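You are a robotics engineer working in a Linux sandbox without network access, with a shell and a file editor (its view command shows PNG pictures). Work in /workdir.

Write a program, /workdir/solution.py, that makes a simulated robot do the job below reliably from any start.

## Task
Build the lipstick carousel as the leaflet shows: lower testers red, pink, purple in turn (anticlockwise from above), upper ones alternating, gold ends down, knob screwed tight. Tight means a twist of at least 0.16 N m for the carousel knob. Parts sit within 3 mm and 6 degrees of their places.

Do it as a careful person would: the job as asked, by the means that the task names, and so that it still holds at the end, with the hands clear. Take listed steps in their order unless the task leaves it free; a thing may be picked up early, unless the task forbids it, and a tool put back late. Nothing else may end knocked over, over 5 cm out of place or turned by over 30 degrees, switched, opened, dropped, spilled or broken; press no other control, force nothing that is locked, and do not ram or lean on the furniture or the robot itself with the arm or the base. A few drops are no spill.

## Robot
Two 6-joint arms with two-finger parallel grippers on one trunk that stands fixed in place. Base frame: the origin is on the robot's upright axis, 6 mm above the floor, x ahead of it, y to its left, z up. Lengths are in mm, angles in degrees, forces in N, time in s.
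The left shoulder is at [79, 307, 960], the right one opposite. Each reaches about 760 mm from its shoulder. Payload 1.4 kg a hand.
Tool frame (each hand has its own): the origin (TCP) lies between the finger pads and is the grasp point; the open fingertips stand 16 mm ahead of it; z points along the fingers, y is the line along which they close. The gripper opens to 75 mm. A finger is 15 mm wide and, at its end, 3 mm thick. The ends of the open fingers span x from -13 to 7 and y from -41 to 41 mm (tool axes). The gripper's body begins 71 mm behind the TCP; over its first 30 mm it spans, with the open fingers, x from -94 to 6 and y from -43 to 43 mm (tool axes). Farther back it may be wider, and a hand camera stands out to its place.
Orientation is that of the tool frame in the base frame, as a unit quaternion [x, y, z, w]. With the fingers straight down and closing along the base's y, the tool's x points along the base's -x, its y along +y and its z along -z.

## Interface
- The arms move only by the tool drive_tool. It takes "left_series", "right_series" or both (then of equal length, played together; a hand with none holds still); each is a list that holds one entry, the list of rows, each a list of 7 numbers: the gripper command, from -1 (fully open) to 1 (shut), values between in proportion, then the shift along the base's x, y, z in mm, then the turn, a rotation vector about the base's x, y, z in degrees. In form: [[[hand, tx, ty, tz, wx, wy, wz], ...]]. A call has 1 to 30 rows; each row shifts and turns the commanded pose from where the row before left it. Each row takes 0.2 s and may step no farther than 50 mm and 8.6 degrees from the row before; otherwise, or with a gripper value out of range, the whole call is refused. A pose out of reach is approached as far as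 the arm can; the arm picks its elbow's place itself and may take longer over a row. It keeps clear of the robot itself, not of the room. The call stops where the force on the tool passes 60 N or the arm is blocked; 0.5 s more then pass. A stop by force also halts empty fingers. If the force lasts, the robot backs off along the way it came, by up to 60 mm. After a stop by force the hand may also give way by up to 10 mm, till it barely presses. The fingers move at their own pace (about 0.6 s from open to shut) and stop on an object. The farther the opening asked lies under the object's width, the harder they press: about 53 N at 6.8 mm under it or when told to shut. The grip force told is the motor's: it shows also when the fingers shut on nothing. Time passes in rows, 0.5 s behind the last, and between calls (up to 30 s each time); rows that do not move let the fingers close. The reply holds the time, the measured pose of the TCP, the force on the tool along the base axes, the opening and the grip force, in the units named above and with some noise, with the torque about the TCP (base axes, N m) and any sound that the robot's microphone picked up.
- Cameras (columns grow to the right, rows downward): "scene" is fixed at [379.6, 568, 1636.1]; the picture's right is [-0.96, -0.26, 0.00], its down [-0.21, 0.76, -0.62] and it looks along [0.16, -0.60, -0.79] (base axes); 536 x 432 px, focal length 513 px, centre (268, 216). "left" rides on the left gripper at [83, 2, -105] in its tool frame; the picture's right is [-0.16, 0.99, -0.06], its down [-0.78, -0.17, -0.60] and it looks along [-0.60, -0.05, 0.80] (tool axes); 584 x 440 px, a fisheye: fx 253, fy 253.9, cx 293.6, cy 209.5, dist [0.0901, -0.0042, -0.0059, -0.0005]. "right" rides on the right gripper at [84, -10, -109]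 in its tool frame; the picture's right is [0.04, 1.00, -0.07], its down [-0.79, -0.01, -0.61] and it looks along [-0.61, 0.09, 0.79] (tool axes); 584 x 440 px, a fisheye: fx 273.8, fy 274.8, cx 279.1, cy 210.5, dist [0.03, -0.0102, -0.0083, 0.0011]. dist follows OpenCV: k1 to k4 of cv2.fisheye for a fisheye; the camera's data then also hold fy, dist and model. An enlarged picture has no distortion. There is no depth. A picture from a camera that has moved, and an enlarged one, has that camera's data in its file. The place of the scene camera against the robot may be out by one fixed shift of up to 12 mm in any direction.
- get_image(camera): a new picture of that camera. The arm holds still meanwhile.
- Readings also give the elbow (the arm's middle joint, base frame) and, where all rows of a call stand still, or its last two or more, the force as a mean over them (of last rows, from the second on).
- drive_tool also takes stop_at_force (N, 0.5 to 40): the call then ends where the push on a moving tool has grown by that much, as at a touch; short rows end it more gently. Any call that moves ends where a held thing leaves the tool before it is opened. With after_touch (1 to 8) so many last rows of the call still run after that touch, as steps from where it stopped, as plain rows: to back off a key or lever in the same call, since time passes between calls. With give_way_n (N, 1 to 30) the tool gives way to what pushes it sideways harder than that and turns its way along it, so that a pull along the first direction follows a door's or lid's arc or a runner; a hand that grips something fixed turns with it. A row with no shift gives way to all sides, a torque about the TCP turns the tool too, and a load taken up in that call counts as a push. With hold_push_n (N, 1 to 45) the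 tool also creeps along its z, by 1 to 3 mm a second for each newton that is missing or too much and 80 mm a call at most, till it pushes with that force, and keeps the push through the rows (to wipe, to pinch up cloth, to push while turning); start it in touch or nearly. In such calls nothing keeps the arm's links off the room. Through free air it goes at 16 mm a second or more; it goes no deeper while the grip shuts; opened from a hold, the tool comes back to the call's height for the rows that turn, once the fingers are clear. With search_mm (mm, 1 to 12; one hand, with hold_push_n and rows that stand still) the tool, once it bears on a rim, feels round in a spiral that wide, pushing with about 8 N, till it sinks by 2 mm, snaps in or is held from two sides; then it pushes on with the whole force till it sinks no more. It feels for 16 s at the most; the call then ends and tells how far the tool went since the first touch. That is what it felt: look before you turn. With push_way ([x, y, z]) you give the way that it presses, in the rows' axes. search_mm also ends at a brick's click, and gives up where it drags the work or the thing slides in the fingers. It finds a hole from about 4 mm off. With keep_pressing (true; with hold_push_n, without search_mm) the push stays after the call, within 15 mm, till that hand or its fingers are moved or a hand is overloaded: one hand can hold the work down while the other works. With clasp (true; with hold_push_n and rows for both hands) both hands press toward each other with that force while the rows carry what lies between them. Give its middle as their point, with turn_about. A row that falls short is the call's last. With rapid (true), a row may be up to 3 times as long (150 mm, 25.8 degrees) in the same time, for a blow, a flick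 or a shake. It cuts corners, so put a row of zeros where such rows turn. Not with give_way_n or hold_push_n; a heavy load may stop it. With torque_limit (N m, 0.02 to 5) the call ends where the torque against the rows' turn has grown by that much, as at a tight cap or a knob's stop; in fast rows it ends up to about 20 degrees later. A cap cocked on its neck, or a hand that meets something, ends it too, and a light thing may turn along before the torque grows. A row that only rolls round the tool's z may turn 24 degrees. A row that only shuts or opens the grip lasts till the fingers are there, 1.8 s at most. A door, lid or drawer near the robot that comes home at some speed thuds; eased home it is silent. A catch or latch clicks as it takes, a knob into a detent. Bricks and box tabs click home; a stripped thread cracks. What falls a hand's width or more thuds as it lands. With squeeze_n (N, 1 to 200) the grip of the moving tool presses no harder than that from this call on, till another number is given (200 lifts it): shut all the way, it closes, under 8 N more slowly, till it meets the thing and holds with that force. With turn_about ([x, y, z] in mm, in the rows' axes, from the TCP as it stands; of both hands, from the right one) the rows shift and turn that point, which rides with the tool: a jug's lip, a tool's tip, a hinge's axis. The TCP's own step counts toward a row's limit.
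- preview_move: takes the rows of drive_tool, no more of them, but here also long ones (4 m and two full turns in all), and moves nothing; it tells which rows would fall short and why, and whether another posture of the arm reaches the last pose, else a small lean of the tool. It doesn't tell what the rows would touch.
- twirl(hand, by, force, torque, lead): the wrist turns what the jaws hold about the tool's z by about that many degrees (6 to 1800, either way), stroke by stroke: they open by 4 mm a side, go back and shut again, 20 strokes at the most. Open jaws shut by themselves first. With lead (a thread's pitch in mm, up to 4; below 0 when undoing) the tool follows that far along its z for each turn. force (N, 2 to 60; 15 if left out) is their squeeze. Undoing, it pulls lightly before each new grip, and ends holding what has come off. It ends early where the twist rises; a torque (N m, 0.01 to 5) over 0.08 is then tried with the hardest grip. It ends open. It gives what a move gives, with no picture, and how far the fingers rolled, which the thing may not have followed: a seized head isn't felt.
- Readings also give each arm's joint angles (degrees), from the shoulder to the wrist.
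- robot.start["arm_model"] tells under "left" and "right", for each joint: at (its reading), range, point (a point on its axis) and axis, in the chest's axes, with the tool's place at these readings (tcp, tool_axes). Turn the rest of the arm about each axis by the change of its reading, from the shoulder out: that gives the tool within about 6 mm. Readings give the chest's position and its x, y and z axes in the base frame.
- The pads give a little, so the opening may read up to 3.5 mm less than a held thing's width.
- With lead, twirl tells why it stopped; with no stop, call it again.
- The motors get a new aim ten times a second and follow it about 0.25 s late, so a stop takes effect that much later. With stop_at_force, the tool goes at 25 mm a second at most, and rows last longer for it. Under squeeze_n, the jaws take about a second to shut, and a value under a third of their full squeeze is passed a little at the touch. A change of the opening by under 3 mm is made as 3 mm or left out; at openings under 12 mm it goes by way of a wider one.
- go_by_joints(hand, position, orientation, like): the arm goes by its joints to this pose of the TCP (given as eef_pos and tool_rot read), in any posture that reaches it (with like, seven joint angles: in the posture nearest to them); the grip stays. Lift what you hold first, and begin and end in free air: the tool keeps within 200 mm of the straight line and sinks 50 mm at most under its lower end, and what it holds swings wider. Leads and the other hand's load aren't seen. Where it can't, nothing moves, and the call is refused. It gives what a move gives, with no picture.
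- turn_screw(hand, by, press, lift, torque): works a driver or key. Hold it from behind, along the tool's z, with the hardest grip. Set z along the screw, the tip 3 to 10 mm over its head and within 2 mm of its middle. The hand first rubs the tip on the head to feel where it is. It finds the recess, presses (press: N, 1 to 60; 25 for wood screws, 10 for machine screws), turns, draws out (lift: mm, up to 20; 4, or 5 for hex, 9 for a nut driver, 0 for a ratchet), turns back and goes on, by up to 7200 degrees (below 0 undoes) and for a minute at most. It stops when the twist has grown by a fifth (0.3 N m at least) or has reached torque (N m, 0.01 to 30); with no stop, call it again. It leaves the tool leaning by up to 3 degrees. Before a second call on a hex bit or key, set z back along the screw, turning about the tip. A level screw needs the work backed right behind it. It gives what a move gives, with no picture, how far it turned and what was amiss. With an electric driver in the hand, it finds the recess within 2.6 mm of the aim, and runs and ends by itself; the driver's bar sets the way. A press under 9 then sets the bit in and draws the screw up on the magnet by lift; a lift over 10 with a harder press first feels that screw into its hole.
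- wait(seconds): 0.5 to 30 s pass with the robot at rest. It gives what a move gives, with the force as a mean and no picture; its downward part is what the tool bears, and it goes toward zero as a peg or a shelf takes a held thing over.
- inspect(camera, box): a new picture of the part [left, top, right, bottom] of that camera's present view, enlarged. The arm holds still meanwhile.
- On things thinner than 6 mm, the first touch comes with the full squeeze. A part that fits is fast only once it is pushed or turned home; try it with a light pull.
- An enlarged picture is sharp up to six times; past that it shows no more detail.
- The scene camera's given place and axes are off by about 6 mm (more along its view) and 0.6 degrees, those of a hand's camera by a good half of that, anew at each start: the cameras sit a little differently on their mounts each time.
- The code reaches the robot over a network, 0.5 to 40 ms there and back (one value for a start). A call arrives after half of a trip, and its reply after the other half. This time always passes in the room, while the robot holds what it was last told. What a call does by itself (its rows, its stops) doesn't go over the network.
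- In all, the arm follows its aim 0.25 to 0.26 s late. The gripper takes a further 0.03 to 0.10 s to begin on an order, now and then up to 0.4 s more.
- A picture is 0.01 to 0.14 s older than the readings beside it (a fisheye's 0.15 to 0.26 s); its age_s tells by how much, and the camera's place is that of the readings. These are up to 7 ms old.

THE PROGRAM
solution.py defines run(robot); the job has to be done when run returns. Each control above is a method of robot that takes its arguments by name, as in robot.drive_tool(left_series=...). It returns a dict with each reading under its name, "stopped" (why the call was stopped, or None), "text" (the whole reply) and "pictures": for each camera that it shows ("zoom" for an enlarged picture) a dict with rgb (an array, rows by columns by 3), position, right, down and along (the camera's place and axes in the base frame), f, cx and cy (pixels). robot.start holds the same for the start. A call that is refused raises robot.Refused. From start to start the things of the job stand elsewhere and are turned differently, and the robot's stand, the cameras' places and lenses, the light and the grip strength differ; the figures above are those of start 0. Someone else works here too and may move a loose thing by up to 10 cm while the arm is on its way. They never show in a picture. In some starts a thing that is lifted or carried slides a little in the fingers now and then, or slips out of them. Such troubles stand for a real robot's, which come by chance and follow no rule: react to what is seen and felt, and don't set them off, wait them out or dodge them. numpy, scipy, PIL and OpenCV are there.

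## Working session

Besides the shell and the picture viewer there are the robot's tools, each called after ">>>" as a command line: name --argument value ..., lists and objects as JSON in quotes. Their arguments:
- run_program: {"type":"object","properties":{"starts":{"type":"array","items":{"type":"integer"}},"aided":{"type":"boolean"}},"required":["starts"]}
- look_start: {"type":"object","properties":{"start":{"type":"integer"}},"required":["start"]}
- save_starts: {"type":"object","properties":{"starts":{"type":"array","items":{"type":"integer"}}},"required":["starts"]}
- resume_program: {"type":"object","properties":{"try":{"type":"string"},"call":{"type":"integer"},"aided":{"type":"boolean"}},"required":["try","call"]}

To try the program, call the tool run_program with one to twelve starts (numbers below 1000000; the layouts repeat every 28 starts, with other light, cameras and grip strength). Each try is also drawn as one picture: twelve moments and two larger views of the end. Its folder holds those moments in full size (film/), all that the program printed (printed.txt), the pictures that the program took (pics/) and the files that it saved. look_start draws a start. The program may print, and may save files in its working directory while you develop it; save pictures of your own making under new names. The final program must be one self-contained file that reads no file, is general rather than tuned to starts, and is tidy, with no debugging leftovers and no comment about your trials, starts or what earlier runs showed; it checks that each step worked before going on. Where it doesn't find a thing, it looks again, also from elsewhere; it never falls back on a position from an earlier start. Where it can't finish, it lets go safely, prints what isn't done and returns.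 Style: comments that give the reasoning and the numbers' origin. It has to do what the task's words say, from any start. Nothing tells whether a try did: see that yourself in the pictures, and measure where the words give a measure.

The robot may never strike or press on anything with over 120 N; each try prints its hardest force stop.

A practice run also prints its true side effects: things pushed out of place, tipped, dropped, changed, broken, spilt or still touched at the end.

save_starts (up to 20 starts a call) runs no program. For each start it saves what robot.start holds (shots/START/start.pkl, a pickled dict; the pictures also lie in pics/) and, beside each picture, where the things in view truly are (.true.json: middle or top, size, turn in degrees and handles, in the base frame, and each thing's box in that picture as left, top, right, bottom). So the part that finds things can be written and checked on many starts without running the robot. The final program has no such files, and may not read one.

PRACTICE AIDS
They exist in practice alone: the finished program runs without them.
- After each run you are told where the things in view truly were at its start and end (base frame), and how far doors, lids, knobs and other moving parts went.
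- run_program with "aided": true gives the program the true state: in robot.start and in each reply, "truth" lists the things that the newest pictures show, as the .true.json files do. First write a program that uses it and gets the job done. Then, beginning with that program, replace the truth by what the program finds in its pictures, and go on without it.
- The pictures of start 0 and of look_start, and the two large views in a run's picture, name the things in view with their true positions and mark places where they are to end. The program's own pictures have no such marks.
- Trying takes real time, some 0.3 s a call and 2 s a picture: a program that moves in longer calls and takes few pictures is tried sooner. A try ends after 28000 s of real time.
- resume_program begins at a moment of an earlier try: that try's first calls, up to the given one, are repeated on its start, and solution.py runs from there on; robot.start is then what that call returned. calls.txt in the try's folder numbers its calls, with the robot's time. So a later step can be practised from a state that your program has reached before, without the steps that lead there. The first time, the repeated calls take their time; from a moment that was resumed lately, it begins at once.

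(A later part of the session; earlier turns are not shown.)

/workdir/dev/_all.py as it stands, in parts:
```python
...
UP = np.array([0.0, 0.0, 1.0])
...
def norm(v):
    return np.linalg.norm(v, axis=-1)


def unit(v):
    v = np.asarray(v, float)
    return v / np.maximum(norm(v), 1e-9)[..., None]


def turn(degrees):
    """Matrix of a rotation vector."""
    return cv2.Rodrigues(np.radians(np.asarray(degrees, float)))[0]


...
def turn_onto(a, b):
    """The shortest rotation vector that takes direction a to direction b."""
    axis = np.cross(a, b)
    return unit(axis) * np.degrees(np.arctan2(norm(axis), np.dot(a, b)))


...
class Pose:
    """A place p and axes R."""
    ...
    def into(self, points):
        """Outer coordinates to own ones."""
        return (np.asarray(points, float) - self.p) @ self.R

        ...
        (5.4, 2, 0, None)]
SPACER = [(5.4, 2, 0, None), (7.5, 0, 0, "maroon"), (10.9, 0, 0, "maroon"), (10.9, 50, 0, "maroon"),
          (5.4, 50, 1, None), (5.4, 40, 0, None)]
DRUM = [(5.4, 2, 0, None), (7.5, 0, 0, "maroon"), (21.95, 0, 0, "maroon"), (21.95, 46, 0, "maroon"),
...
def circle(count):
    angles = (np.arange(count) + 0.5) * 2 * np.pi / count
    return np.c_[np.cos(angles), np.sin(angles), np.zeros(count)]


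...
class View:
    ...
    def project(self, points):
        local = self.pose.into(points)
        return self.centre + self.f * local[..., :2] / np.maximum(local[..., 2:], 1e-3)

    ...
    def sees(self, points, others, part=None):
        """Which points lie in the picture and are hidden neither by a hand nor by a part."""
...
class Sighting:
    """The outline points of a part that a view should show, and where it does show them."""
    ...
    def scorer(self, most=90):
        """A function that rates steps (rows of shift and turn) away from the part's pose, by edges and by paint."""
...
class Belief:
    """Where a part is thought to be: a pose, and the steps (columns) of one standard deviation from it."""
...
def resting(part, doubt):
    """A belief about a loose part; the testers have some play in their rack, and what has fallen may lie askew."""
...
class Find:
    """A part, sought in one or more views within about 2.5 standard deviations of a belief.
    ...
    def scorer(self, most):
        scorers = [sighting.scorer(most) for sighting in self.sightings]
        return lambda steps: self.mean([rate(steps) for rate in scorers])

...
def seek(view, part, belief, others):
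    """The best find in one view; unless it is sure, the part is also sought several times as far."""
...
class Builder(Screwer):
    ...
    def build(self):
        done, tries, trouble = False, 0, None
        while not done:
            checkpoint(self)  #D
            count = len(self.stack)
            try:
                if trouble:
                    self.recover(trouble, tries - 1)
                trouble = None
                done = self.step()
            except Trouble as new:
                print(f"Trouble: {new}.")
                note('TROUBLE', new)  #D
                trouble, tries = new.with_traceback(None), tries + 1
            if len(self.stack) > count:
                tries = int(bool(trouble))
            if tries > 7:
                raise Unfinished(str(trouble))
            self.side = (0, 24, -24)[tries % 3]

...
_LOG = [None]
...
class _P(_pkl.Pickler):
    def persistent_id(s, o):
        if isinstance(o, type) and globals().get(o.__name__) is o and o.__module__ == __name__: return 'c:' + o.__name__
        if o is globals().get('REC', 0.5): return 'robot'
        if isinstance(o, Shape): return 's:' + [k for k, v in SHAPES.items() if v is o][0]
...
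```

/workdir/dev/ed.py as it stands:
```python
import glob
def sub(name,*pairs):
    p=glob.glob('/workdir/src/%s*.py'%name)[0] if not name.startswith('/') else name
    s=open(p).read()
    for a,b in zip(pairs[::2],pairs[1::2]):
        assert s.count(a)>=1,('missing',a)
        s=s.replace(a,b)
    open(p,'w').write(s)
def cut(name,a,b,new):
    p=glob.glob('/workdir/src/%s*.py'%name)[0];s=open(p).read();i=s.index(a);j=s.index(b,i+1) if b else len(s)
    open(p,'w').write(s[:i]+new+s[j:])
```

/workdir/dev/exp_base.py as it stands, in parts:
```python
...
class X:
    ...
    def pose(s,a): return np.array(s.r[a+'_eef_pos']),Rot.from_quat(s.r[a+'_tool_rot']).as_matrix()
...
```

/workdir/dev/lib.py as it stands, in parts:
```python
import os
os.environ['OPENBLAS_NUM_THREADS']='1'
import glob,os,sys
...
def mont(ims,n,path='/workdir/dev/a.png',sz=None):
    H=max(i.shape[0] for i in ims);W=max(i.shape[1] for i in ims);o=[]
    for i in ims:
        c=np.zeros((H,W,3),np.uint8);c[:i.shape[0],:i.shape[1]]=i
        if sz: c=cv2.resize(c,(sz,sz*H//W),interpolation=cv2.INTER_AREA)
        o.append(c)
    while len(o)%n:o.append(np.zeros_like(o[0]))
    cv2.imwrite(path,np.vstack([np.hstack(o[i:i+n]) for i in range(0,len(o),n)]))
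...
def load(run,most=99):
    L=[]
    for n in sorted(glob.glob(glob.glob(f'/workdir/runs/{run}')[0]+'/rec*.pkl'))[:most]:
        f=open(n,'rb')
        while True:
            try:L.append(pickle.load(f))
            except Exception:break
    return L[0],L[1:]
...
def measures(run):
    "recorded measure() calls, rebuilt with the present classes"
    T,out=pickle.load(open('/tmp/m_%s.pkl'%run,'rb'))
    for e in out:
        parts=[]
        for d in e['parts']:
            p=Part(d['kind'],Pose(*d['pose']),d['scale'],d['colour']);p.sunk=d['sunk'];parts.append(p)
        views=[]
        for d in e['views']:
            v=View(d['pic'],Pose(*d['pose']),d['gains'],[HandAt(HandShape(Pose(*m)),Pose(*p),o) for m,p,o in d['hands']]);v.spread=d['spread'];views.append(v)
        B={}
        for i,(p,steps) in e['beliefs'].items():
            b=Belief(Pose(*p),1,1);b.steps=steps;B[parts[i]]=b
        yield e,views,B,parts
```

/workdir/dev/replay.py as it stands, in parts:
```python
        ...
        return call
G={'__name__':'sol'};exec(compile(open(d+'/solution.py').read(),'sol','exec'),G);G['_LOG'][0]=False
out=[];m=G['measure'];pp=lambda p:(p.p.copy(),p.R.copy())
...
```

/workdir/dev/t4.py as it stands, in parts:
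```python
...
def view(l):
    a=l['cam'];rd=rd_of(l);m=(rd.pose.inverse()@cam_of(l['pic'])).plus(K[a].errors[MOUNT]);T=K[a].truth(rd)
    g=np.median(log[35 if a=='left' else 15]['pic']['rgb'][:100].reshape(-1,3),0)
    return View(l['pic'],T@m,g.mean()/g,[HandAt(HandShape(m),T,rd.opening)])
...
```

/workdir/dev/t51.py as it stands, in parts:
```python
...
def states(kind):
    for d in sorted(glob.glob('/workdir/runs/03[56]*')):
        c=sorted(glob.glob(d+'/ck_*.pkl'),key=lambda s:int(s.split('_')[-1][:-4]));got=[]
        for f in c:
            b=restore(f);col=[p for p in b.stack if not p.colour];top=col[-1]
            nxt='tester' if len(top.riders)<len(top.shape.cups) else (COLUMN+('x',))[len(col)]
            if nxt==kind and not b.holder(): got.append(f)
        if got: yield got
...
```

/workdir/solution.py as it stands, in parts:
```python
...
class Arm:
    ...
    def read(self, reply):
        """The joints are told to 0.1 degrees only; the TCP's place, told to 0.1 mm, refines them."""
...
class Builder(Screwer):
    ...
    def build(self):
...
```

```bash
cd /workdir; cat > dev/replay2.py <<'E'
"""replay2.py RUN : replays a run's own solution on its record; saves the measure() calls on spacer, drum, knob, ring"""
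import os,sys,pickle,glob,numpy as np
os.environ['OPENBLAS_NUM_THREADS']='1'
run=sys.argv[1];d='/workdir/runs/'+run
def recs():
    for n in sorted(glob.glob(d+'/rec*.pkl')):
        f=open(n,'rb')
        while True:
            try: yield pickle.load(f)
            except Exception: break
it=recs();st=next(it)
class End(BaseException):pass
class R:
    start=st;n=0;truth=None;last=st
    class Refused(Exception):pass
    def __getattr__(s,name):
        def call(**k):
            try:nm,kk,r=next(it)
            except StopIteration: raise End
            assert nm==name,(nm,name,R.n);R.n+=1
            if name=='inspect':R.truth=r.get('truth')
            return r
        return call
G={'__name__':'sol'};exec(compile(open(d+'/solution.py').read(),'sol','exec'),G);G['_LOG'][0]=False;G['REC']=R()
G['show']=G['checkpoint']=G['check']=lambda *a:None
out=[];m=G['measure'];pp=lambda p:(p.p.copy(),p.R.copy())
pt=lambda p:dict(kind=p.kind,colour=p.colour,pose=pp(p.pose),sunk=p.sunk,scale=p.scale)
def measure(views,beliefs,others):
    if list(beliefs)[0].kind in('spacer','drum','knob') and all(p in others for p in beliefs):
        out.append(dict(n=R.n,by=sys._getframe(1).f_code.co_name,truth=R.truth,table=B.bench.table,parts=[pt(p) for p in others],beliefs={others.index(p):(pp(b.pose),b.steps) for p,b in beliefs.items()},
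          views=[dict(pic=dict(rgb=v.rgb,f=v.f,cx=v.centre[0]+.5,cy=v.centre[1]+.5),pose=pp(v.expected),gains=v.gains.copy(),spread=v.spread,side=v.arm.side,
           hands=[(pp(a.given_mount),pp(a.pose),a.opening) for a in(v.arm,v.arm.other)]) for v in views]))
        r=m(views,beliefs,others);out[-1]['got']=pp(r[list(beliefs)[0]].pose);out[-1]['vp']=[pp(v.pose) for v in views];return r
    return m(views,beliefs,others)
G['measure']=measure
for f in sorted(glob.glob(d+'/ck_*.pkl'),key=lambda s:int(s.split('_')[-1][:-4])):
    B=G['restore'](f)
    if len(B.stack)==9: break
for _ in range(int(f.split('_')[-1][:-4])): next(it);R.n+=1
try: B.build()
except (End,Exception) as e: print(run,repr(e))
pickle.dump((None,out),open('/tmp/m_%s.pkl'%run,'wb'));print(run,len(out),R.n)
E
ls runs | grep 040_ | xargs -P2 -n1 python dev/replay2.py 2>&1 | grep -v Trouble
```

```text
Still running in the background as job /tmp/bash_jobs.1000/61a9df94a190 (pid 9925).
```

```bash
cd /workdir; cat /tmp/bash_jobs.1000/61a9df94a190/stdout; cat > dev/t56.py <<'E'
from lib import *
S._LOG[0]=False
def ring_edges(view,part,others,r,z):
    s=Sighting(view,part,others);out=circle(40);P=r*out+z*UP
    ok=view.sees(part.pose.out(part.scale*P),[o for o in others if o is not part])
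    s.points,s.tangents=P[ok],np.cross(UP,out)[ok]
    return s.scorer()(np.zeros((1,6)))[0][0]
o=[]
for d in sorted(glob.glob('/tmp/m_040*')):
    run=d[7:-4];print(run)
    for e,views,B,parts in measures(run):
        p=list(B)[0]
        if p.kind!='spacer' or 'got' not in e: continue
        p.pose=Pose(*e['got']);t=[t['tilt'] for t in e['truth'] or [] if 'spacer' in t['name']]
        r=[]
        for v,vp in zip(views,e['vp']):
            v.pose=Pose(*vp);eye=p.pose.into(v.pose.p);top=eye[2]>p.height/2;z=p.shape.height*top
            el=np.degrees(np.arcsin(unit(eye-z*UP)[2]))*(1 if top else -1)
            r.append('%s el%3.0f ch %5.2f bore %5.2f'%('T' if top else 'B',el,ring_edges(v,p,parts,7.5,z),ring_edges(v,p,parts,5.4,z)))
            if run[-3:] in('123','118'):
                c=v.project(p.pose.out(z*p.scale*UP));k=v.f/norm(eye)*16;im=cv2.resize(cv2.getRectSubPix(v.rgb[:,:,::-1].copy(),(int(2*k),int(2*k)),tuple(c)),(150,150));im=np.uint8(255*(im[::-1,::-1]/255)**.7);cv2.putText(im,str(e['n']),(2,14),0,.5,(0,255,255));o.append(im)
        print('  ',e['n'],e['by'][:8],t,*r,sep=' | ')
mont(o,9)
E
python dev/t56.py
```

```text
DONE but for tightening
040_start115 37 931
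040_start113 Unfinished('the drum is not seen where it should be')
040_start113 24 1157
040_start118 Unfinished('the drum cannot be fitted as it is held')
040_start118 17 694
DONE but for tightening
040_start117 50 1063
DONE but for tightening
040_start119 40 960
DONE but for tightening
040_start120 55 1127
DONE but for tightening
040_start123 58 1138
040_start127 Unfinished('the knob cannot be fitted as it is held')
040_start127 56 1229
040_start113
   | 432 | sight_lo | [0] | T el  2 ch  0.89 bore  0.91
   | 434 | sight_lo | [0] | T el -6 ch  0.37 bore  0.30
   | 546 | sight_lo | [90] | B el  6 ch  0.71 bore  0.46
   | 548 | sight_lo | [90] | B el 13 ch  0.84 bore  0.25
   | 558 | sight_lo | [90] | B el  7 ch  0.75 bore  0.47
   | 561 | sight_lo | [90] | T el  3 ch  0.85 bore  0.81
   | 563 | sight_lo | [90] | T el -5 ch -0.24 bore -0.49
   | 568 | enter | [1] | T el -7 ch  0.30 bore  0.22 | B el -4 ch  0.79 bore  0.81
   | 571 | enter | [0] | T el -7 ch  0.26 bore  0.18 | T el -2 ch  0.00 bore  0.00
   | 574 | enter | [0] | T el -7 ch  0.24 bore  0.17 | T el -2 ch  0.00 bore  0.00
   | 577 | enter | [1] | T el -7 ch  0.24 bore  0.18 | T el -2 ch  0.00 bore  0.00
   | 580 | enter | [0] | T el -7 ch  0.33 bore  0.32 | T el -1 ch  0.00 bore  0.00
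   | 583 | enter | [1] | T el -7 ch  0.25 bore  0.26 | T el -0 ch  0.00 bore  0.00
040_start115
   | 298 | sight_lo | [0] | T el  1 ch  0.93 bore  0.90
   | 300 | sight_lo | [0] | T el -8 ch  0.29 bore  0.01
   | 302 | sight_lo | [0] | T el -9 ch  0.26 bore -0.15
   | 358 | sight_lo | [0] | T el  0 ch  1.00 bore  0.99
   | 360 | sight_lo | [0] | T el -9 ch  0.17 bore -0.20
   | 365 | enter | [0] | T el -8 ch  0.18 bore  0.10 | B el -4 ch  0.81 bore  0.86
   | 368 | enter | [0] | T el -8 ch  0.14 bore  0.11 | T el -3 ch  0.00 bore  0.00
   | 371 | enter | [1] | T el -8 ch  0.14 bore  0.08 | T el -2 ch  0.00 bore  0.00
   | 374 | enter | [2] | T el -8 ch  0.24 bore  0.08 | T el  0 ch  0.00 bore  0.00
040_start117
   | 323 | sight_lo | [0] | T el  4 ch  0.87 bore  0.88
   | 325 | sight_lo | [0] | T el -5 ch  0.35 bore  0.27
   | 381 | sight_lo | [0] | T el  3 ch  0.90 bore  0.90
   | 383 | sight_lo | [0] | T el -6 ch  0.33 bore  0.00
   | 388 | enter | [0] | T el -6 ch  0.28 bore  0.19 | B el -1 ch  0.93 bore  0.91
   | 391 | enter | [0] | T el -6 ch  0.19 bore  0.10 | T el -4 ch  0.00 bore  0.00
   | 394 | enter | [0] | T el -6 ch  0.23 bore  0.16 | T el -3 ch  0.00 bore  0.00
   | 397 | enter | [2] | T el -6 ch  0.25 bore  0.16 | T el -1 ch  0.00 bore  0.00
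040_start118
   | 275 | sight_lo | [0] | T el  9 ch  0.73 bore  0.53
   | 277 | sight_lo | [0] | T el  0 ch  0.81 bore  0.76
   | 279 | sight_lo | [0] | T el  0 ch  0.89 bore  0.84
   | 335 | sight_lo | [90] | T el -1 ch  0.97 bore  0.96
   | 337 | sight_lo | [90] | T el -9 ch -0.02 bore -0.11
   | 339 | sight_lo | [90] | T el -8 ch -0.01 bore -0.16
   | 345 | enter | [1] | T el -9 ch  0.22 bore  0.12 | T el -1 ch  0.00 bore  0.00
   | 348 | enter | [0] | T el-10 ch  0.20 bore  0.15 | T el  0 ch  0.00 bore  0.00
   | 351 | enter | [1] | T el-10 ch  0.25 bore  0.12 | T el  1 ch  0.00 bore  0.00
   | 354 | enter | [2] | T el-10 ch  0.23 bore  0.10 | T el  3 ch  0.00 bore  0.00
040_start119
   | 322 | sight_lo | [0] | T el  6 ch  0.63 bore  0.66
   | 324 | sight_lo | [0] | T el -3 ch  0.72 bore  0.68
   | 380 | sight_lo | [0] | T el  5 ch  0.79 bore  0.79
   | 382 | sight_lo | [0] | T el -4 ch  0.76 bore  0.84
   | 384 | sight_lo | [0] | T el -3 ch  0.92 bore  0.91
   | 386 | sight_lo | [0] | T el -3 ch  0.90 bore  0.91
   | 391 | enter | [1] | T el -3 ch  0.61 bore  0.58 | T el -1 ch  0.00 bore  0.00
   | 394 | enter | [1] | T el -3 ch  0.94 bore  0.93 | T el  1 ch  0.00 bore  0.00
   | 397 | enter | [0] | T el -3 ch  0.94 bore  0.93 | T el  0 ch  0.00 bore  0.00
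   | 400 | enter | [0] | T el -3 ch  0.94 bore  0.93 | T el  0 ch  0.00 bore  0.00
   | 403 | enter | [1] | T el -3 ch  0.94 bore  0.92 | T el  2 ch  0.00 bore  0.00
   | 406 | enter | [2] | T el -3 ch  0.93 bore  0.91 | T el  3 ch  0.00 bore  0.00
040_start120
   | 295 | sight_lo | [0] | T el  4 ch  0.81 bore  0.88
   | 297 | sight_lo | [0] | T el -5 ch  0.49 bore  0.42
   | 353 | sight_lo | [90] | B el 86 ch  0.60 bore  0.12
   | 409 | sight_lo | [90] | B el -1 ch  0.66 bore  0.72
   | 411 | sight_lo | [90] | B el -0 ch  0.78 bore  0.76
   | 420 | sight_lo | [90] | B el -0 ch  0.90 bore  0.95
   | 423 | sight_lo | [90] | B el 42 ch  0.54 bore -0.04
   | 425 | sight_lo | [90] | B el 48 ch  0.29 bore  0.07
   | 427 | sight_lo | [90] | B el 48 ch  0.22 bore  0.03
   | 437 | sight_lo | [90] | B el 43 ch  0.32 bore -0.12
   | 440 | sight_lo | [90] | T el -0 ch  0.79 bore  0.94
   | 442 | sight_lo | [90] | T el -4 ch  0.13 bore  0.01
   | 444 | sight_lo | [90] | T el -4 ch  0.26 bore  0.10
   | 450 | enter | [2] | T el -4 ch  0.87 bore  0.89 | T el -2 ch  0.54 bore -0.06
   | 453 | enter | [0] | T el -4 ch  0.86 bore  0.88 | T el -1 ch  0.69 bore  0.12
   | 456 | enter | [1] | T el -4 ch  0.81 bore  0.86 | T el  1 ch  0.83 bore  0.48
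040_start123
   | 391 | sight_lo | [0] | T el  6 ch  0.64 bore  0.60
   | 393 | sight_lo | [0] | T el -3 ch  0.89 bore  0.86
   | 395 | sight_lo | [0] | T el -2 ch  0.93 bore  0.85
   | 397 | sight_lo | [0] | T el -2 ch  0.88 bore  0.84
   | 453 | sight_lo | [90] | T el 28 ch -0.08 bore  0.66
   | 455 | sight_lo | [90] | T el 29 ch  0.08 bore  0.87
   | 457 | sight_lo | [90] | T el 29 ch  0.04 bore  0.88
   | 459 | sight_lo | [90] | T el 29 ch  0.08 bore  0.90
   | 461 | sight_lo | [90] | T el 29 ch  0.05 bore  0.89
   | 470 | sight_lo | [90] | T el 27 ch -0.17 bore  0.58
   | 474 | sight_lo | [90] | T el  4 ch  0.70 bore  0.81
   | 476 | sight_lo | [90] | T el -5 ch  0.28 bore  0.16
   | 482 | enter | [178] | T el -6 ch  0.55 bore  0.57 | T el -2 ch  0.00 bore  0.00
   | 485 | enter | [180] | T el -7 ch  0.44 bore  0.45 | T el  1 ch  0.00 bore  0.00
   | 488 | enter | [179] | T el -7 ch  0.47 bore  0.49 | T el  1 ch  0.37 bore  0.00
   | 491 | enter | [180] | T el -7 ch  0.51 bore  0.53 | T el  1 ch  0.00 bore  0.00
   | 494 | enter | [179] | T el -7 ch  0.44 bore  0.41 | T el  2 ch  0.65 bore  0.00
   | 497 | enter | [178] | T el -6 ch  0.34 bore  0.24 | T el  2 ch  0.00 bore  0.00
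040_start127
   | 290 | sight_lo | [0] | T el  3 ch  0.83 bore  0.82
   | 292 | sight_lo | [0] | T el -5 ch  0.34 bore  0.16
   | 294 | sight_lo | [0] | T el -5 ch  0.40 bore  0.06
   | 403 | sight_lo | [90] | B el 23 ch  0.68 bore -0.17
   | 405 | sight_lo | [90] | B el 28 ch  0.58 bore -0.14
   | 414 | sight_lo | [90] | B el 22 ch  0.70 bore -0.11
   | 417 | sight_lo | [90] | T el  5 ch  0.64 bore  0.74
   | 419 | sight_lo | [90] | T el -5 ch  0.29 bore  0.10
   | 425 | enter | [179] | T el -5 ch  0.56 bore  0.56 | T el -4 ch -0.03 bore  0.00
   | 428 | enter | [179] | T el -5 ch  0.47 bore  0.47 | T el -3 ch  0.17 bore  0.00
   | 431 | enter | [178] | T el -5 ch  0.44 bore  0.43 | T el -2 ch  0.45 bore  0.00
   | 434 | enter | [178] | T el -5 ch  0.47 bore  0.46 | T el -1 ch  0.52 bore  0.00
```

View /workdir/dev/a.png

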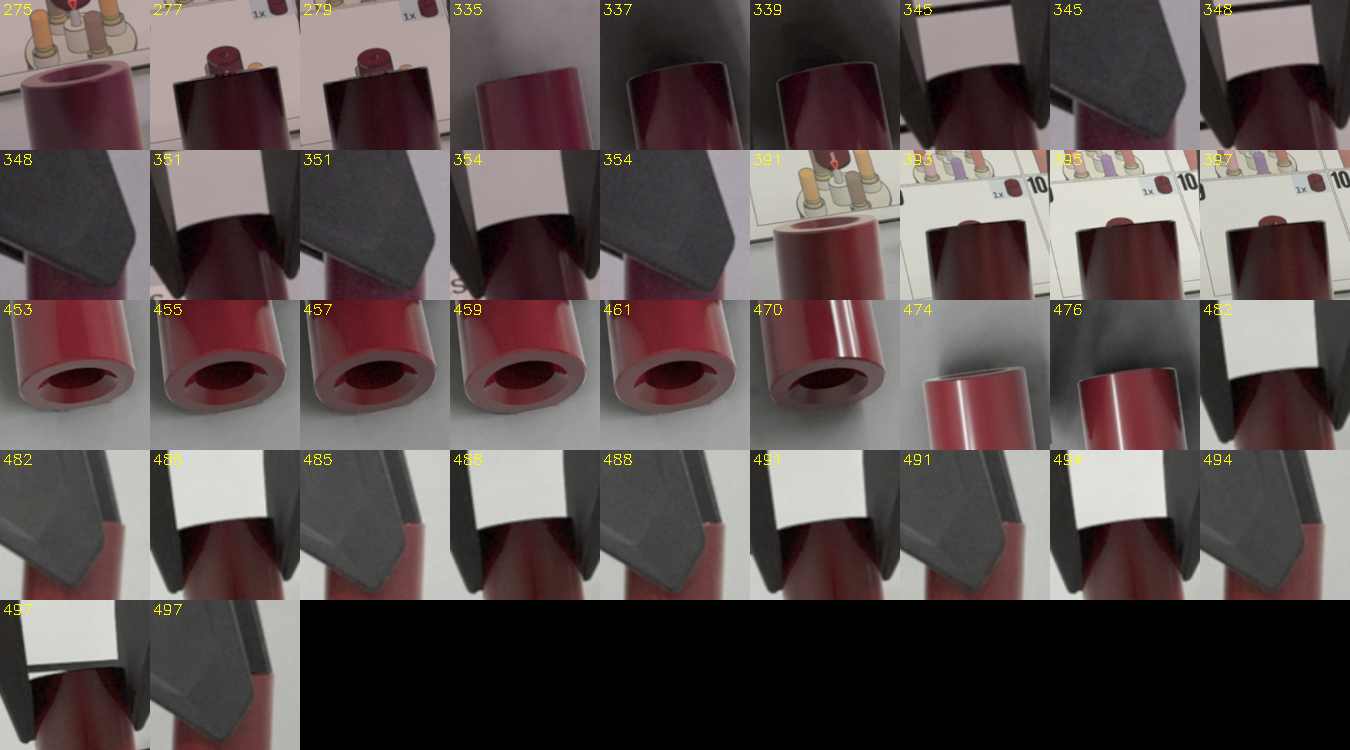

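```bash
cd /workdir; cp -r src src_old7; cat > /tmp/e.py <<'E'
import sys;sys.path.insert(0,'dev')
from ed import *
sub('20','''SPACER = [(5.4, 2, 0, None), (7.5, 0, 0, "maroon"), (10.9, 0, 0, "maroon"), (10.9, 50, 0, "maroon"),
          (5.4, 50, 1, None), (5.4, 40, 0, None)]''','''SPACER = [(5.4, 10, 0, None), (5.4, 2, 1, None), (7.5, 0, 1, "maroon"), (10.9, 0, 0, "maroon"),
          (10.9, 50, 0, "maroon"), (5.4, 50, 1, None), (5.4, 40, 0, None)]''')
E
python /tmp/e.py; cat > dev/t57.py <<'E'
from lib import *
S._LOG[0]=False
o=[]
def stance(view,part,others):
    R=[]
    for axis in [UP,-UP,*circle(12)]:
        axes=turn(turn_onto(UP,axis) if axis[2]>-1 else [180,0,0]);pose=Pose(part.middle-axis*part.height/2,axes)
        lean=8.0*(axis[2]==0)+0.5
        b=Belief(pose,4,3,lean,0,part.middle)
        rough=Find([view],part,b,others).part
        R.append(Find([view],part,Belief(rough.pose,1.5,1,lean/3,0,rough.middle),others))
    return R
for d in sorted(glob.glob('/tmp/m_040*')):
    run=d[7:-4];print(run);last=-9
    for e,views,B,parts in measures(run):
        p=list(B)[0]
        if e['by']!='sight_loose' or p.kind!=sys.argv[1]: continue
        first=e['n']-last>2;last=e['n']
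        if not first: continue
        t=[(t['tilt'],t['yaw']) for t in e['truth'] or [] if p.kind in t['name']];v=views[0];t0=time.time()
        a=seek(v,p,resting(p,1),parts);R=stance(v,p,parts);b=max(R,key=lambda f:f.score);c=max([f for f in R if f.part.axis@b.part.axis<0.5],key=lambda f:f.score)
        el=np.degrees(np.arcsin(unit(v.pose.p-p.middle)@p.axis))
        print('  ',e['n'],t,'el %3.0f now lean %3.0f %.2f | best lean %3.0f dot %5.2f %.2f | second lean %3.0f dot %5.2f %.2f'%(el,p.lean,a.score,b.part.lean,b.part.axis@p.axis,b.score,c.part.lean,c.part.axis@b.part.axis,c.score),b.part.middle-p.middle,'%.1fs'%(time.time()-t0))
E
(python dev/t57.py spacer > /tmp/a.txt; python dev/t57.py drum >> /tmp/a.txt) & python dev/t57.py knob > /tmp/b.txt; wait; cat /tmp/a.txt /tmp/b.txt
```

```text
040_start113
   432 [(0, -63.0)] el  11 now lean   0 0.87 | best lean 180 dot -1.00 0.92 | second lean   0 dot -1.00 0.87 [0.12 0.33 0.96] 1.2s
   491 [(90, -143.0)] el  13 now lean  88 0.14 | best lean  91 dot  0.13 0.18 | second lean  88 dot -1.00 0.18 [-2.3  -0.85 -0.33] 1.7s
   546 [(90, -143.0)] el -14 now lean  88 0.91 | best lean  90 dot  1.00 0.93 | second lean  97 dot -0.99 0.89 [ 0.09 -0.45  1.61] 1.2s
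   558 [(90, 18.0)] el -16 now lean  90 0.89 | best lean  90 dot  1.00 0.90 | second lean  97 dot -0.99 0.83 [2.28 1.1  0.36] 1.2s
   561 [(90, 18.0)] el  11 now lean  89 0.94 | best lean  90 dot -1.00 0.96 | second lean  90 dot -1.00 0.95 [-0.17  0.85  0.27] 1.2s
040_start115
   298 [(0, -116.0)] el   9 now lean   0 0.86 | best lean 180 dot -1.00 0.91 | second lean   1 dot -1.00 0.86 [-0.72 -1.47  0.11] 1.2s
   358 [(0, -115.0)] el   9 now lean   0 0.94 | best lean 180 dot -1.00 0.93 | second lean   0 dot -1.00 0.93 [-0.04 -0.03  1.55] 1.2s
040_start117
   323 [(0, -138.0)] el  11 now lean   0 0.87 | best lean 180 dot -1.00 0.94 | second lean   1 dot -1.00 0.90 [ 1.63 -0.83 -0.49] 1.2s
   381 [(0, -149.0)] el  11 now lean   0 0.87 | best lean 180 dot -1.00 0.93 | second lean   1 dot -1.00 0.88 [0.75 1.47 0.84] 1.2s
040_start118
   275 [(0, -37.0)] el  18 now lean   0 0.83 | best lean 180 dot -1.00 0.93 | second lean   0 dot -1.00 0.83 [-2.58 -0.17  1.02] 1.2s
   335 [(90, -1.0)] el   7 now lean  90 0.86 | best lean  90 dot -1.00 0.93 | second lean  90 dot -1.00 0.93 [-2.56  0.87  1.53] 1.2s
040_start119
   322 [(0, -123.0)] el  15 now lean   0 0.87 | best lean 180 dot -1.00 0.87 | second lean   0 dot -1.00 0.87 [1.11 0.04 0.73] 1.2s
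   380 [(0, -133.0)] el  15 now lean   0 0.85 | best lean 180 dot -1.00 0.85 | second lean   0 dot -1.00 0.84 [-0.82 -0.33  2.63] 1.3s
040_start120
   295 [(0, -114.0)] el  11 now lean   0 0.86 | best lean 180 dot -1.00 0.88 | second lean   1 dot -1.00 0.87 [ 3.31  0.3  -0.61] 1.2s
   353 [(90, 177.0)] el -77 now lean  91 0.68 | best lean  78 dot -0.96 0.69 | second lean  90 dot -0.96 0.66 [-7.4   0.37 -4.67] 1.8s
   409 [(90, 178.0)] el  -4 now lean  90 0.82 | best lean  92 dot  1.00 0.87 | second lean  88 dot -1.00 0.84 [-1.55  2.08  1.76] 1.3s
   420 [(90, 164.0)] el  -3 now lean  90 0.92 | best lean  91 dot  1.00 0.89 | second lean  89 dot -1.00 0.86 [-2.07 -1.02 -0.14] 1.2s
   423 [(90, 164.0)] el -48 now lean  91 0.78 | best lean  90 dot  1.00 0.81 | second lean  88 dot -1.00 0.78 [-0.29  0.83 -0.03] 1.4s
   437 [(90, 2.0)] el -49 now lean  90 0.79 | best lean  87 dot -1.00 0.82 | second lean  91 dot -1.00 0.80 [-0.72 -2.99  1.88] 1.5s
   440 [(90, 2.0)] el  10 now lean  90 0.79 | best lean  90 dot  1.00 0.89 | second lean  91 dot -1.00 0.79 [ 0.05 -0.43  0.1 ] 1.4s
040_start123
   391 [(0, -91.0)] el  15 now lean   0 0.81 | best lean 180 dot -1.00 0.88 | second lean   0 dot -1.00 0.82 [-3.    0.52  1.34] 1.3s
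   453 [(90, -113.0)] el  33 now lean  88 0.85 | best lean  90 dot -1.00 0.85 | second lean  86 dot -1.00 0.82 [-2.93 -0.27  1.11] 1.3s
   470 [(90, -170.0)] el  32 now lean  90 0.80 | best lean  90 dot -1.00 0.85 | second lean  90 dot -1.00 0.80 [-2.07  4.19  0.11] 1.3s
   474 [(90, -170.0)] el  14 now lean  86 0.93 | best lean  93 dot  0.99 0.93 | second lean  87 dot -1.00 0.83 [-0.57 -0.36  1.11] 1.2s
040_start127
   290 [(0, -103.0)] el  11 now lean   0 0.81 | best lean 180 dot -1.00 0.86 | second lean   1 dot -1.00 0.82 [2.14 1.3  0.05] 1.3s
   350 [(90, -17.0)] el  11 now lean  89 0.05 | best lean  91 dot  0.79 0.11 | second lean  87 dot -1.00 0.09 [ 4.71 -3.28  0.55] 1.7s
   403 [(90, -17.0)] el -32 now lean  91 0.86 | best lean  90 dot  1.00 0.86 | second lean  91 dot -1.00 0.82 [-0.33  1.25  1.92] 1.2s
   414 [(90, -11.0)] el -30 now lean  90 0.86 | best lean  90 dot  1.00 0.83 | second lean  86 dot -1.00 0.77 [-3.17 -0.69 -0.52] 1.2s
   417 [(90, -11.0)] el  11 now lean  90 0.91 | best lean  93 dot  1.00 0.91 | second lean  89 dot -1.00 0.88 [-1.1  -0.04  0.67] 1.2s
040_start113
   773 [(0, -83.0)] el  22 now lean   0 0.73 | best lean   0 dot  1.00 0.72 | second lean 180 dot -1.00 0.71 [-1.55 -0.33  0.38] 1.4s
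   831 [(0, -124.0)] el  23 now lean   0 0.75 | best lean 179 dot -1.00 0.77 | second lean   0 dot -1.00 0.76 [-2.51 -0.66  1.24] 1.4s
   892 [(180, 58.0)] el -25 now lean  98 0.51 | best lean 179 dot  0.15 0.91 | second lean   1 dot -1.00 0.90 [ 0.45  2.28 -2.87] 1.9s
   945 [(180, 58.0)] el  -0 now lean  94 0.31 | best lean   2 dot -0.06 0.87 | second lean 180 dot -1.00 0.82 [-3.74  2.09 -4.24] 1.9s
   998 [(180, 58.0)] el  -1 now lean  90 0.31 | best lean 179 dot  0.01 0.83 | second lean   1 dot -1.00 0.81 [-2.14  0.65 -0.8 ] 1.9s
   1051 [(180, 58.0)] el -19 now lean  92 0.35 | best lean   1 dot -0.05 0.91 | second lean 179 dot -1.00 0.90 [-0.92 -1.49  1.43] 1.8s
   1104 [(180, 58.0)] el  -1 now lean  92 0.35 | best lean   1 dot -0.04 0.83 | second lean 180 dot -1.00 0.81 [-3.28 -0.14  1.  ] 1.8s
   1157 [(180, 58.0)] el  -0 now lean  92 0.39 | best lean   2 dot -0.03 0.84 | second lean 179 dot -1.00 0.82 [-2.29  0.28  0.08] 1.9s
040_start115
   573 [(0, -92.0)] el  25 now lean   0 0.71 | best lean   0 dot  1.00 0.71 | second lean 179 dot -1.00 0.64 [-2.33 -0.81  1.22] 1.5s
   635 [(0, -89.0)] el  24 now lean   0 0.80 | best lean   0 dot  1.00 0.81 | second lean 179 dot -1.00 0.72 [-3.79 -1.71  1.08] 1.4s
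   693 [(0, -84.0)] el  13 now lean   0 0.78 | best lean   0 dot  1.00 0.78 | second lean 180 dot -1.00 0.74 [-5.41 -0.89  0.69] 1.4s
040_start117
   606 [(0, -74.0)] el  11 now lean   0 0.79 | best lean   0 dot  1.00 0.79 | second lean 180 dot -1.00 0.76 [-2.06  3.39 -1.33] 1.5s
   666 [(90, -71.0)] el -81 now lean  97 0.87 | best lean  90 dot  0.99 0.87 | second lean  90 dot -1.00 0.77 [-1.95  0.03 -1.12] 1.5s
   683 [(180, 74.0)] el -30 now lean  90 0.11 | best lean  90 dot -0.80 0.10 | second lean  90 dot -1.00 0.10 [ 0.12 -0.07  0.05] 0.3s
   736 [(180, 74.0)] el -22 now lean 180 0.77 | best lean 180 dot  1.00 0.78 | second lean   1 dot -1.00 0.70 [-1.38 -0.79  0.03] 1.5s
   739 [(180, 74.0)] el -22 now lean 180 0.77 | best lean 180 dot  1.00 0.78 | second lean   1 dot -1.00 0.70 [ 0.33 -0.07  0.25] 1.5s
   751 [(90, -143.0)] el -22 now lean  90 0.73 | best lean  91 dot  1.00 0.72 | second lean  90 dot -1.00 0.70 [-4.14 -2.88 -1.79] 1.5s
   755 [(90, -143.0)] el   3 now lean  90 0.77 | best lean  90 dot -1.00 0.80 | second lean  89 dot -1.00 0.76 [-1.27  2.65  1.11] 1.5s
   813 [(90, 66.0)] el   3 now lean  89 0.78 | best lean  91 dot -1.00 0.81 | second lean  90 dot -1.00 0.79 [-0.39 -1.68  0.31] 1.4s
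   826 [(90, 15.0)] el   3 now lean  90 0.74 | best lean  90 dot  1.00 0.77 | second lean  91 dot -1.00 0.74 [ 3.55  1.82 -1.63] 1.5s
   829 [(90, 15.0)] el   8 now lean  90 0.76 | best lean  92 dot  1.00 0.81 | second lean  88 dot -1.00 0.80 [ 0.14  3.59 -2.07] 1.4s
040_start118
   552 [(0, -92.0)] el  24 now lean   0 0.75 | best lean   0 dot  1.00 0.75 | second lean 179 dot -1.00 0.69 [-4.56 -3.43  1.88] 1.4s
   610 [(90, -49.0)] el -57 now lean  86 0.81 | best lean  92 dot  0.99 0.88 | second lean  90 dot -1.00 0.85 [-3.73 -3.07  2.75] 1.3s
   666 [(90, -49.0)] el  45 now lean  91 0.84 | best lean  93 dot -1.00 0.90 | second lean  90 dot -1.00 0.83 [-1.12 -2.68  1.35] 1.3s
040_start119
   603 [(0, -115.0)] el  25 now lean   0 0.79 | best lean   0 dot  1.00 0.80 | second lean 179 dot -1.00 0.69 [-0.05 -0.4  -0.07] 1.5s
   661 [(0, -110.0)] el  21 now lean   0 0.75 | best lean   0 dot  1.00 0.75 | second lean 180 dot -1.00 0.68 [-0.17 -0.21  0.36] 1.4s
   723 [(0, -109.0)] el  25 now lean   0 0.80 | best lean   0 dot  1.00 0.79 | second lean 179 dot -1.00 0.76 [-1.32 -0.39  0.07] 1.2s
040_start120
   653 [(0, -108.0)] el  23 now lean   0 0.72 | best lean   0 dot  1.00 0.72 | second lean 179 dot -1.00 0.68 [-2.21 -1.38  1.07] 1.5s
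   716 [(90, -176.0)] el   2 now lean  90 0.76 | best lean  90 dot  1.00 0.82 | second lean  90 dot -1.00 0.78 [-1.3  -0.31  0.15] 1.5s
   727 [(90, -149.0)] el   3 now lean  90 0.82 | best lean  90 dot  1.00 0.83 | second lean  90 dot -1.00 0.79 [-4.14 -1.93 -0.18] 1.3s
   731 [(90, -149.0)] el  12 now lean  91 0.82 | best lean  90 dot  1.00 0.87 | second lean  89 dot -1.00 0.80 [ 2.28 -1.85 -0.81] 1.4s
   791 [(90, 56.0)] el  -4 now lean  90 0.72 | best lean  89 dot -1.00 0.69 | second lean  91 dot -1.00 0.69 [-1.25 -1.43  0.54] 1.6s
   804 [(90, -8.0)] el  -5 now lean  90 0.81 | best lean  88 dot -1.00 0.80 | second lean  92 dot -1.00 0.78 [ 4.12 -1.41  0.43] 1.4s
   807 [(90, -8.0)] el  18 now lean  90 0.81 | best lean  90 dot  1.00 0.84 | second lean  89 dot -1.00 0.74 [ 0.06 -0.35 -1.04] 1.3s
040_start123
   690 [(0, -105.0)] el  23 now lean   0 0.67 | best lean 179 dot -1.00 0.69 | second lean   0 dot -1.00 0.66 [-3.83 -1.24  0.8 ] 1.8s
   750 [(0, -105.0)] el  24 now lean   0 0.71 | best lean   0 dot  1.00 0.70 | second lean 180 dot -1.00 0.64 [-2.93 -1.99  0.76] 1.5s
   808 [(0, -107.0)] el  24 now lean   0 0.70 | best lean   0 dot  1.00 0.73 | second lean 179 dot -1.00 0.68 [-5.94 -1.94  1.42] 1.4s
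040_start127
   634 [(0, -84.0)] el  23 now lean   0 0.73 | best lean 179 dot -1.00 0.76 | second lean   0 dot -1.00 0.74 [-3.29  0.92  1.62] 1.4s
   696 [(90, 91.0)] el -76 now lean  88 0.82 | best lean  90 dot -1.00 0.86 | second lean 104 dot -0.94 0.85 [-3.45 -2.67  2.16] 1.3s
   768 [(90, 1.0)] el   3 now lean  90 0.74 | best lean  91 dot -1.00 0.75 | second lean  86 dot -1.00 0.74 [-2.31 -1.17  0.66] 1.5s
   788 [(0, -40.0)] el  12 now lean   0 0.71 | best lean   0 dot  1.00 0.76 | second lean 180 dot -1.00 0.62 [-4.68  2.23  0.47] 1.4s
   791 [(0, -40.0)] el  24 now lean   0 0.69 | best lean   1 dot  1.00 0.69 | second lean 180 dot -1.00 0.61 [-0.55 -0.53 -0.04] 1.8s
   849 [(0, -46.0)] el  24 now lean   0 0.72 | best lean   1 dot  1.00 0.73 | second lean 180 dot -1.00 0.64 [-0.72  0.53  0.79] 1.5s
040_start113
040_start115
   721 [(0, -121.0)] el  15 now lean   0 0.84 | best lean   1 dot  1.00 0.85 | second lean  78 dot  0.22 0.73 [-3.73 -0.32 -1.04] 1.2s
   779 [(180, -51.0)] el -17 now lean 180 0.87 | best lean 180 dot  1.00 0.88 | second lean  77 dot -0.23 0.69 [-2.52 -1.06 -0.02] 1.3s
   782 [] el -13 now lean 180 0.90 | best lean 180 dot  1.00 0.90 | second lean   0 dot -1.00 0.63 [-0.32 -0.94  0.54] 1.3s
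   794 [(90, 35.0)] el -12 now lean  90 0.86 | best lean  90 dot  1.00 0.86 | second lean  82 dot -0.99 0.61 [-0.41  0.16  0.12] 1.3s
   798 [(90, 35.0)] el  -0 now lean  90 0.78 | best lean  90 dot  1.00 0.79 | second lean  84 dot -0.99 0.54 [-1.91  2.25 -0.22] 1.4s
   856 [] el  13 now lean   0 0.85 | best lean   1 dot  1.00 0.86 | second lean  81 dot  0.17 0.65 [-2.38  0.81 -0.32] 1.3s
   914 [] el  13 now lean   0 0.84 | best lean   1 dot  1.00 0.85 | second lean  78 dot  0.22 0.71 [-1.31  0.4  -0.34] 1.3s
040_start117
   861 [] el  18 now lean   0 0.89 | best lean   0 dot  1.00 0.90 | second lean  74 dot  0.28 0.74 [ 0.39 -1.42 -2.44] 1.3s
   919 [] el  18 now lean   0 0.89 | best lean   0 dot  1.00 0.89 | second lean  74 dot  0.28 0.74 [-0.54  0.27 -1.91] 1.3s
   981 [] el  11 now lean   0 0.90 | best lean   1 dot  1.00 0.90 | second lean 180 dot -1.00 0.63 [ 0.16 -1.27 -1.24] 1.3s
   1043 [] el  18 now lean   0 0.89 | best lean   1 dot  1.00 0.90 | second lean  75 dot  0.26 0.72 [-0.6  -0.13 -0.8 ] 1.3s
040_start118
040_start119
   748 [] el  20 now lean   0 0.88 | best lean   1 dot  1.00 0.89 | second lean  73 dot  0.30 0.72 [ 0.57 -1.65 -0.8 ] 1.3s
   806 [] el  13 now lean   0 0.85 | best lean   1 dot  1.00 0.85 | second lean  80 dot  0.19 0.66 [-1.64 -1.13 -0.45] 1.3s
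   864 [] el  21 now lean   0 0.89 | best lean   0 dot  1.00 0.89 | second lean 180 dot -1.00 0.68 [-0.68  0.1  -0.62] 1.3s
   922 [] el  46 now lean  90 0.84 | best lean  97 dot  0.99 0.84 | second lean  89 dot -0.99 0.84 [ 0.3   0.91 -3.55] 1.3s
   935 [] el  42 now lean  90 0.86 | best lean  85 dot -1.00 0.88 | second lean  93 dot -1.00 0.79 [-9.16 -2.75  0.3 ] 1.4s
   939 [] el   0 now lean  79 0.82 | best lean  86 dot  0.99 0.84 | second lean  95 dot -1.00 0.55 [-0.17  2.36  1.4 ] 1.4s
   943 [] el   3 now lean  86 0.87 | best lean  85 dot  1.00 0.86 | second lean  84 dot -0.98 0.60 [-0.79 -2.3   1.1 ] 1.2s
040_start120
   835 [] el  13 now lean   0 0.88 | best lean   1 dot  1.00 0.89 | second lean 180 dot -1.00 0.69 [-2.92 -2.44  0.02] 1.3s
   893 [] el  16 now lean   0 0.88 | best lean   1 dot  1.00 0.88 | second lean  78 dot  0.22 0.67 [-1.42 -0.77 -0.34] 1.3s
   1035 [] el  18 now lean   0 0.90 | best lean   1 dot  1.00 0.90 | second lean  74 dot  0.29 0.70 [-2.57 -0.1  -0.64] 1.3s
   1095 [] el  18 now lean   0 0.89 | best lean   1 dot  1.00 0.90 | second lean  75 dot  0.27 0.70 [-2.35 -0.7  -0.22] 1.3s
040_start123
   833 [] el  19 now lean   0 0.86 | best lean   0 dot  1.00 0.89 | second lean  75 dot  0.27 0.73 [-3.16 -0.19  1.91] 1.3s
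   891 [] el -13 now lean 180 0.91 | best lean 180 dot  1.00 0.91 | second lean   0 dot -1.00 0.68 [-3.29 -0.85  0.16] 1.3s
   894 [] el -12 now lean 180 0.91 | best lean 180 dot  1.00 0.92 | second lean   0 dot -1.00 0.65 [-0.8  -1.03  0.58] 1.3s
   906 [] el -11 now lean  90 0.91 | best lean  90 dot  1.00 0.90 | second lean  85 dot -1.00 0.59 [ 0.44 -0.36  0.43] 1.3s
   910 [] el   7 now lean  90 0.87 | best lean  89 dot  1.00 0.85 | second lean   0 dot  0.02 0.63 [ 0.09 -1.58 -2.18] 1.3s
   1012 [] el -12 now lean 180 0.91 | best lean 180 dot  1.00 0.90 | second lean   0 dot -1.00 0.64 [-3.34  0.09 -0.04] 1.3s
   1015 [] el -12 now lean 180 0.91 | best lean 180 dot  1.00 0.91 | second lean   0 dot -1.00 0.65 [-0.28 -0.18  0.16] 1.3s
   1026 [] el -12 now lean  90 0.88 | best lean  86 dot  1.00 0.88 | second lean  91 dot -1.00 0.59 [ 3.6  -2.34 -0.96] 1.4s
   1030 [] el  12 now lean  86 0.88 | best lean  85 dot  1.00 0.91 | second lean  95 dot -1.00 0.66 [-0.31 -1.5  -2.13] 1.4s
   1088 [] el -12 now lean 180 0.92 | best lean 180 dot  1.00 0.90 | second lean   0 dot -1.00 0.63 [-1.77 -0.5   0.26] 1.3s
   1091 [] el -13 now lean 179 0.91 | best lean 180 dot  1.00 0.89 | second lean  82 dot -0.14 0.62 [-0.18 -0.7   0.31] 1.3s
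   1107 [] el  -7 now lean  90 0.89 | best lean  90 dot  1.00 0.89 | second lean   0 dot  0.00 0.61 [ 5.47 -3.48  1.41] 1.3s
   1111 [] el   7 now lean  90 0.87 | best lean  89 dot  1.00 0.85 | second lean   0 dot  0.02 0.61 [-0.41 -1.88 -1.93] 1.3s
040_start127
   873 [] el  18 now lean   0 0.90 | best lean   1 dot  1.00 0.91 | second lean  74 dot  0.28 0.75 [-1.49 -1.91  1.05] 1.4s
   935 [] el  11 now lean   0 0.51 | best lean  84 dot  0.11 0.90 | second lean  87 dot  0.38 0.89 [-4.24 -0.99  1.72] 1.8s
   989 [] el  11 now lean   0 0.53 | best lean  85 dot  0.09 0.91 | second lean  86 dot  0.41 0.89 [-3.7  -1.18  2.6 ] 1.7s
   1043 [] el  18 now lean   0 0.59 | best lean  86 dot  0.07 0.96 | second lean  75 dot  0.32 0.85 [-2.23 -0.47  2.19] 1.8s
   1099 [] el  11 now lean   0 0.58 | best lean  86 dot  0.08 0.97 | second lean  83 dot  0.35 0.85 [ 0.78  3.35 -2.43] 1.9s
   1157 [] el  18 now lean   0 0.57 | best lean  89 dot  0.02 0.86 | second lean  74 dot  0.24 0.85 [-8.33  0.89  5.18] 1.8s
   1160 [] el  18 now lean   0 0.59 | best lean  83 dot  0.12 0.92 | second lean  91 dot -0.97 0.68 [ 0.23 -0.77 -3.07] 1.9s
   1216 [] el -17 now lean 180 0.85 | best lean 180 dot  1.00 0.86 | second lean   0 dot -1.00 0.76 [ 0.14  0.67 -0.69] 1.2s
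   1219 [] el -17 now lean 179 0.90 | best lean 179 dot  1.00 0.91 | second lean   0 dot -1.00 0.76 [ 0.01 -0.32  0.15] 1.2s
```

```bash
cd /workdir; cat > dev/t58.py <<'E'
from lib import *
S._LOG[0]=False
o=[]
for run,ns in (('040_start127',(403,405,414)),('040_start120',(353,423,425,437)),('040_start123',(453,457,470)),('040_start113',(548,)),('040_start118',(275,))):
    for e,views,B,parts in measures(run):
        p=list(B)[0]
        if e['n'] not in ns: continue
        p.pose=Pose(*e['got']);v=views[0];eye=p.pose.into(v.pose.p);top=eye[2]>p.height/2;z=p.shape.height*top
        X,Y=np.meshgrid(*[np.linspace(-15,15,300)]*2);e1=unit(eye*[1,1,0]);e2=np.cross(UP,e1)
        px=v.project(p.pose.out(p.scale*(X[...,None]*e2+Y[...,None]*e1+z*UP)));im=cv2.remap(v.rgb[:,:,::-1].copy(),np.float32(px),None,cv2.INTER_CUBIC);im=np.uint8(255*(im/255)**.7)
        cv2.putText(im,run[-3:]+' '+str(e['n']),(2,14),0,.5,(0,255,255));o.append(im)
mont(o,4)
E
python dev/t58.py
```

```text
(no output)
```

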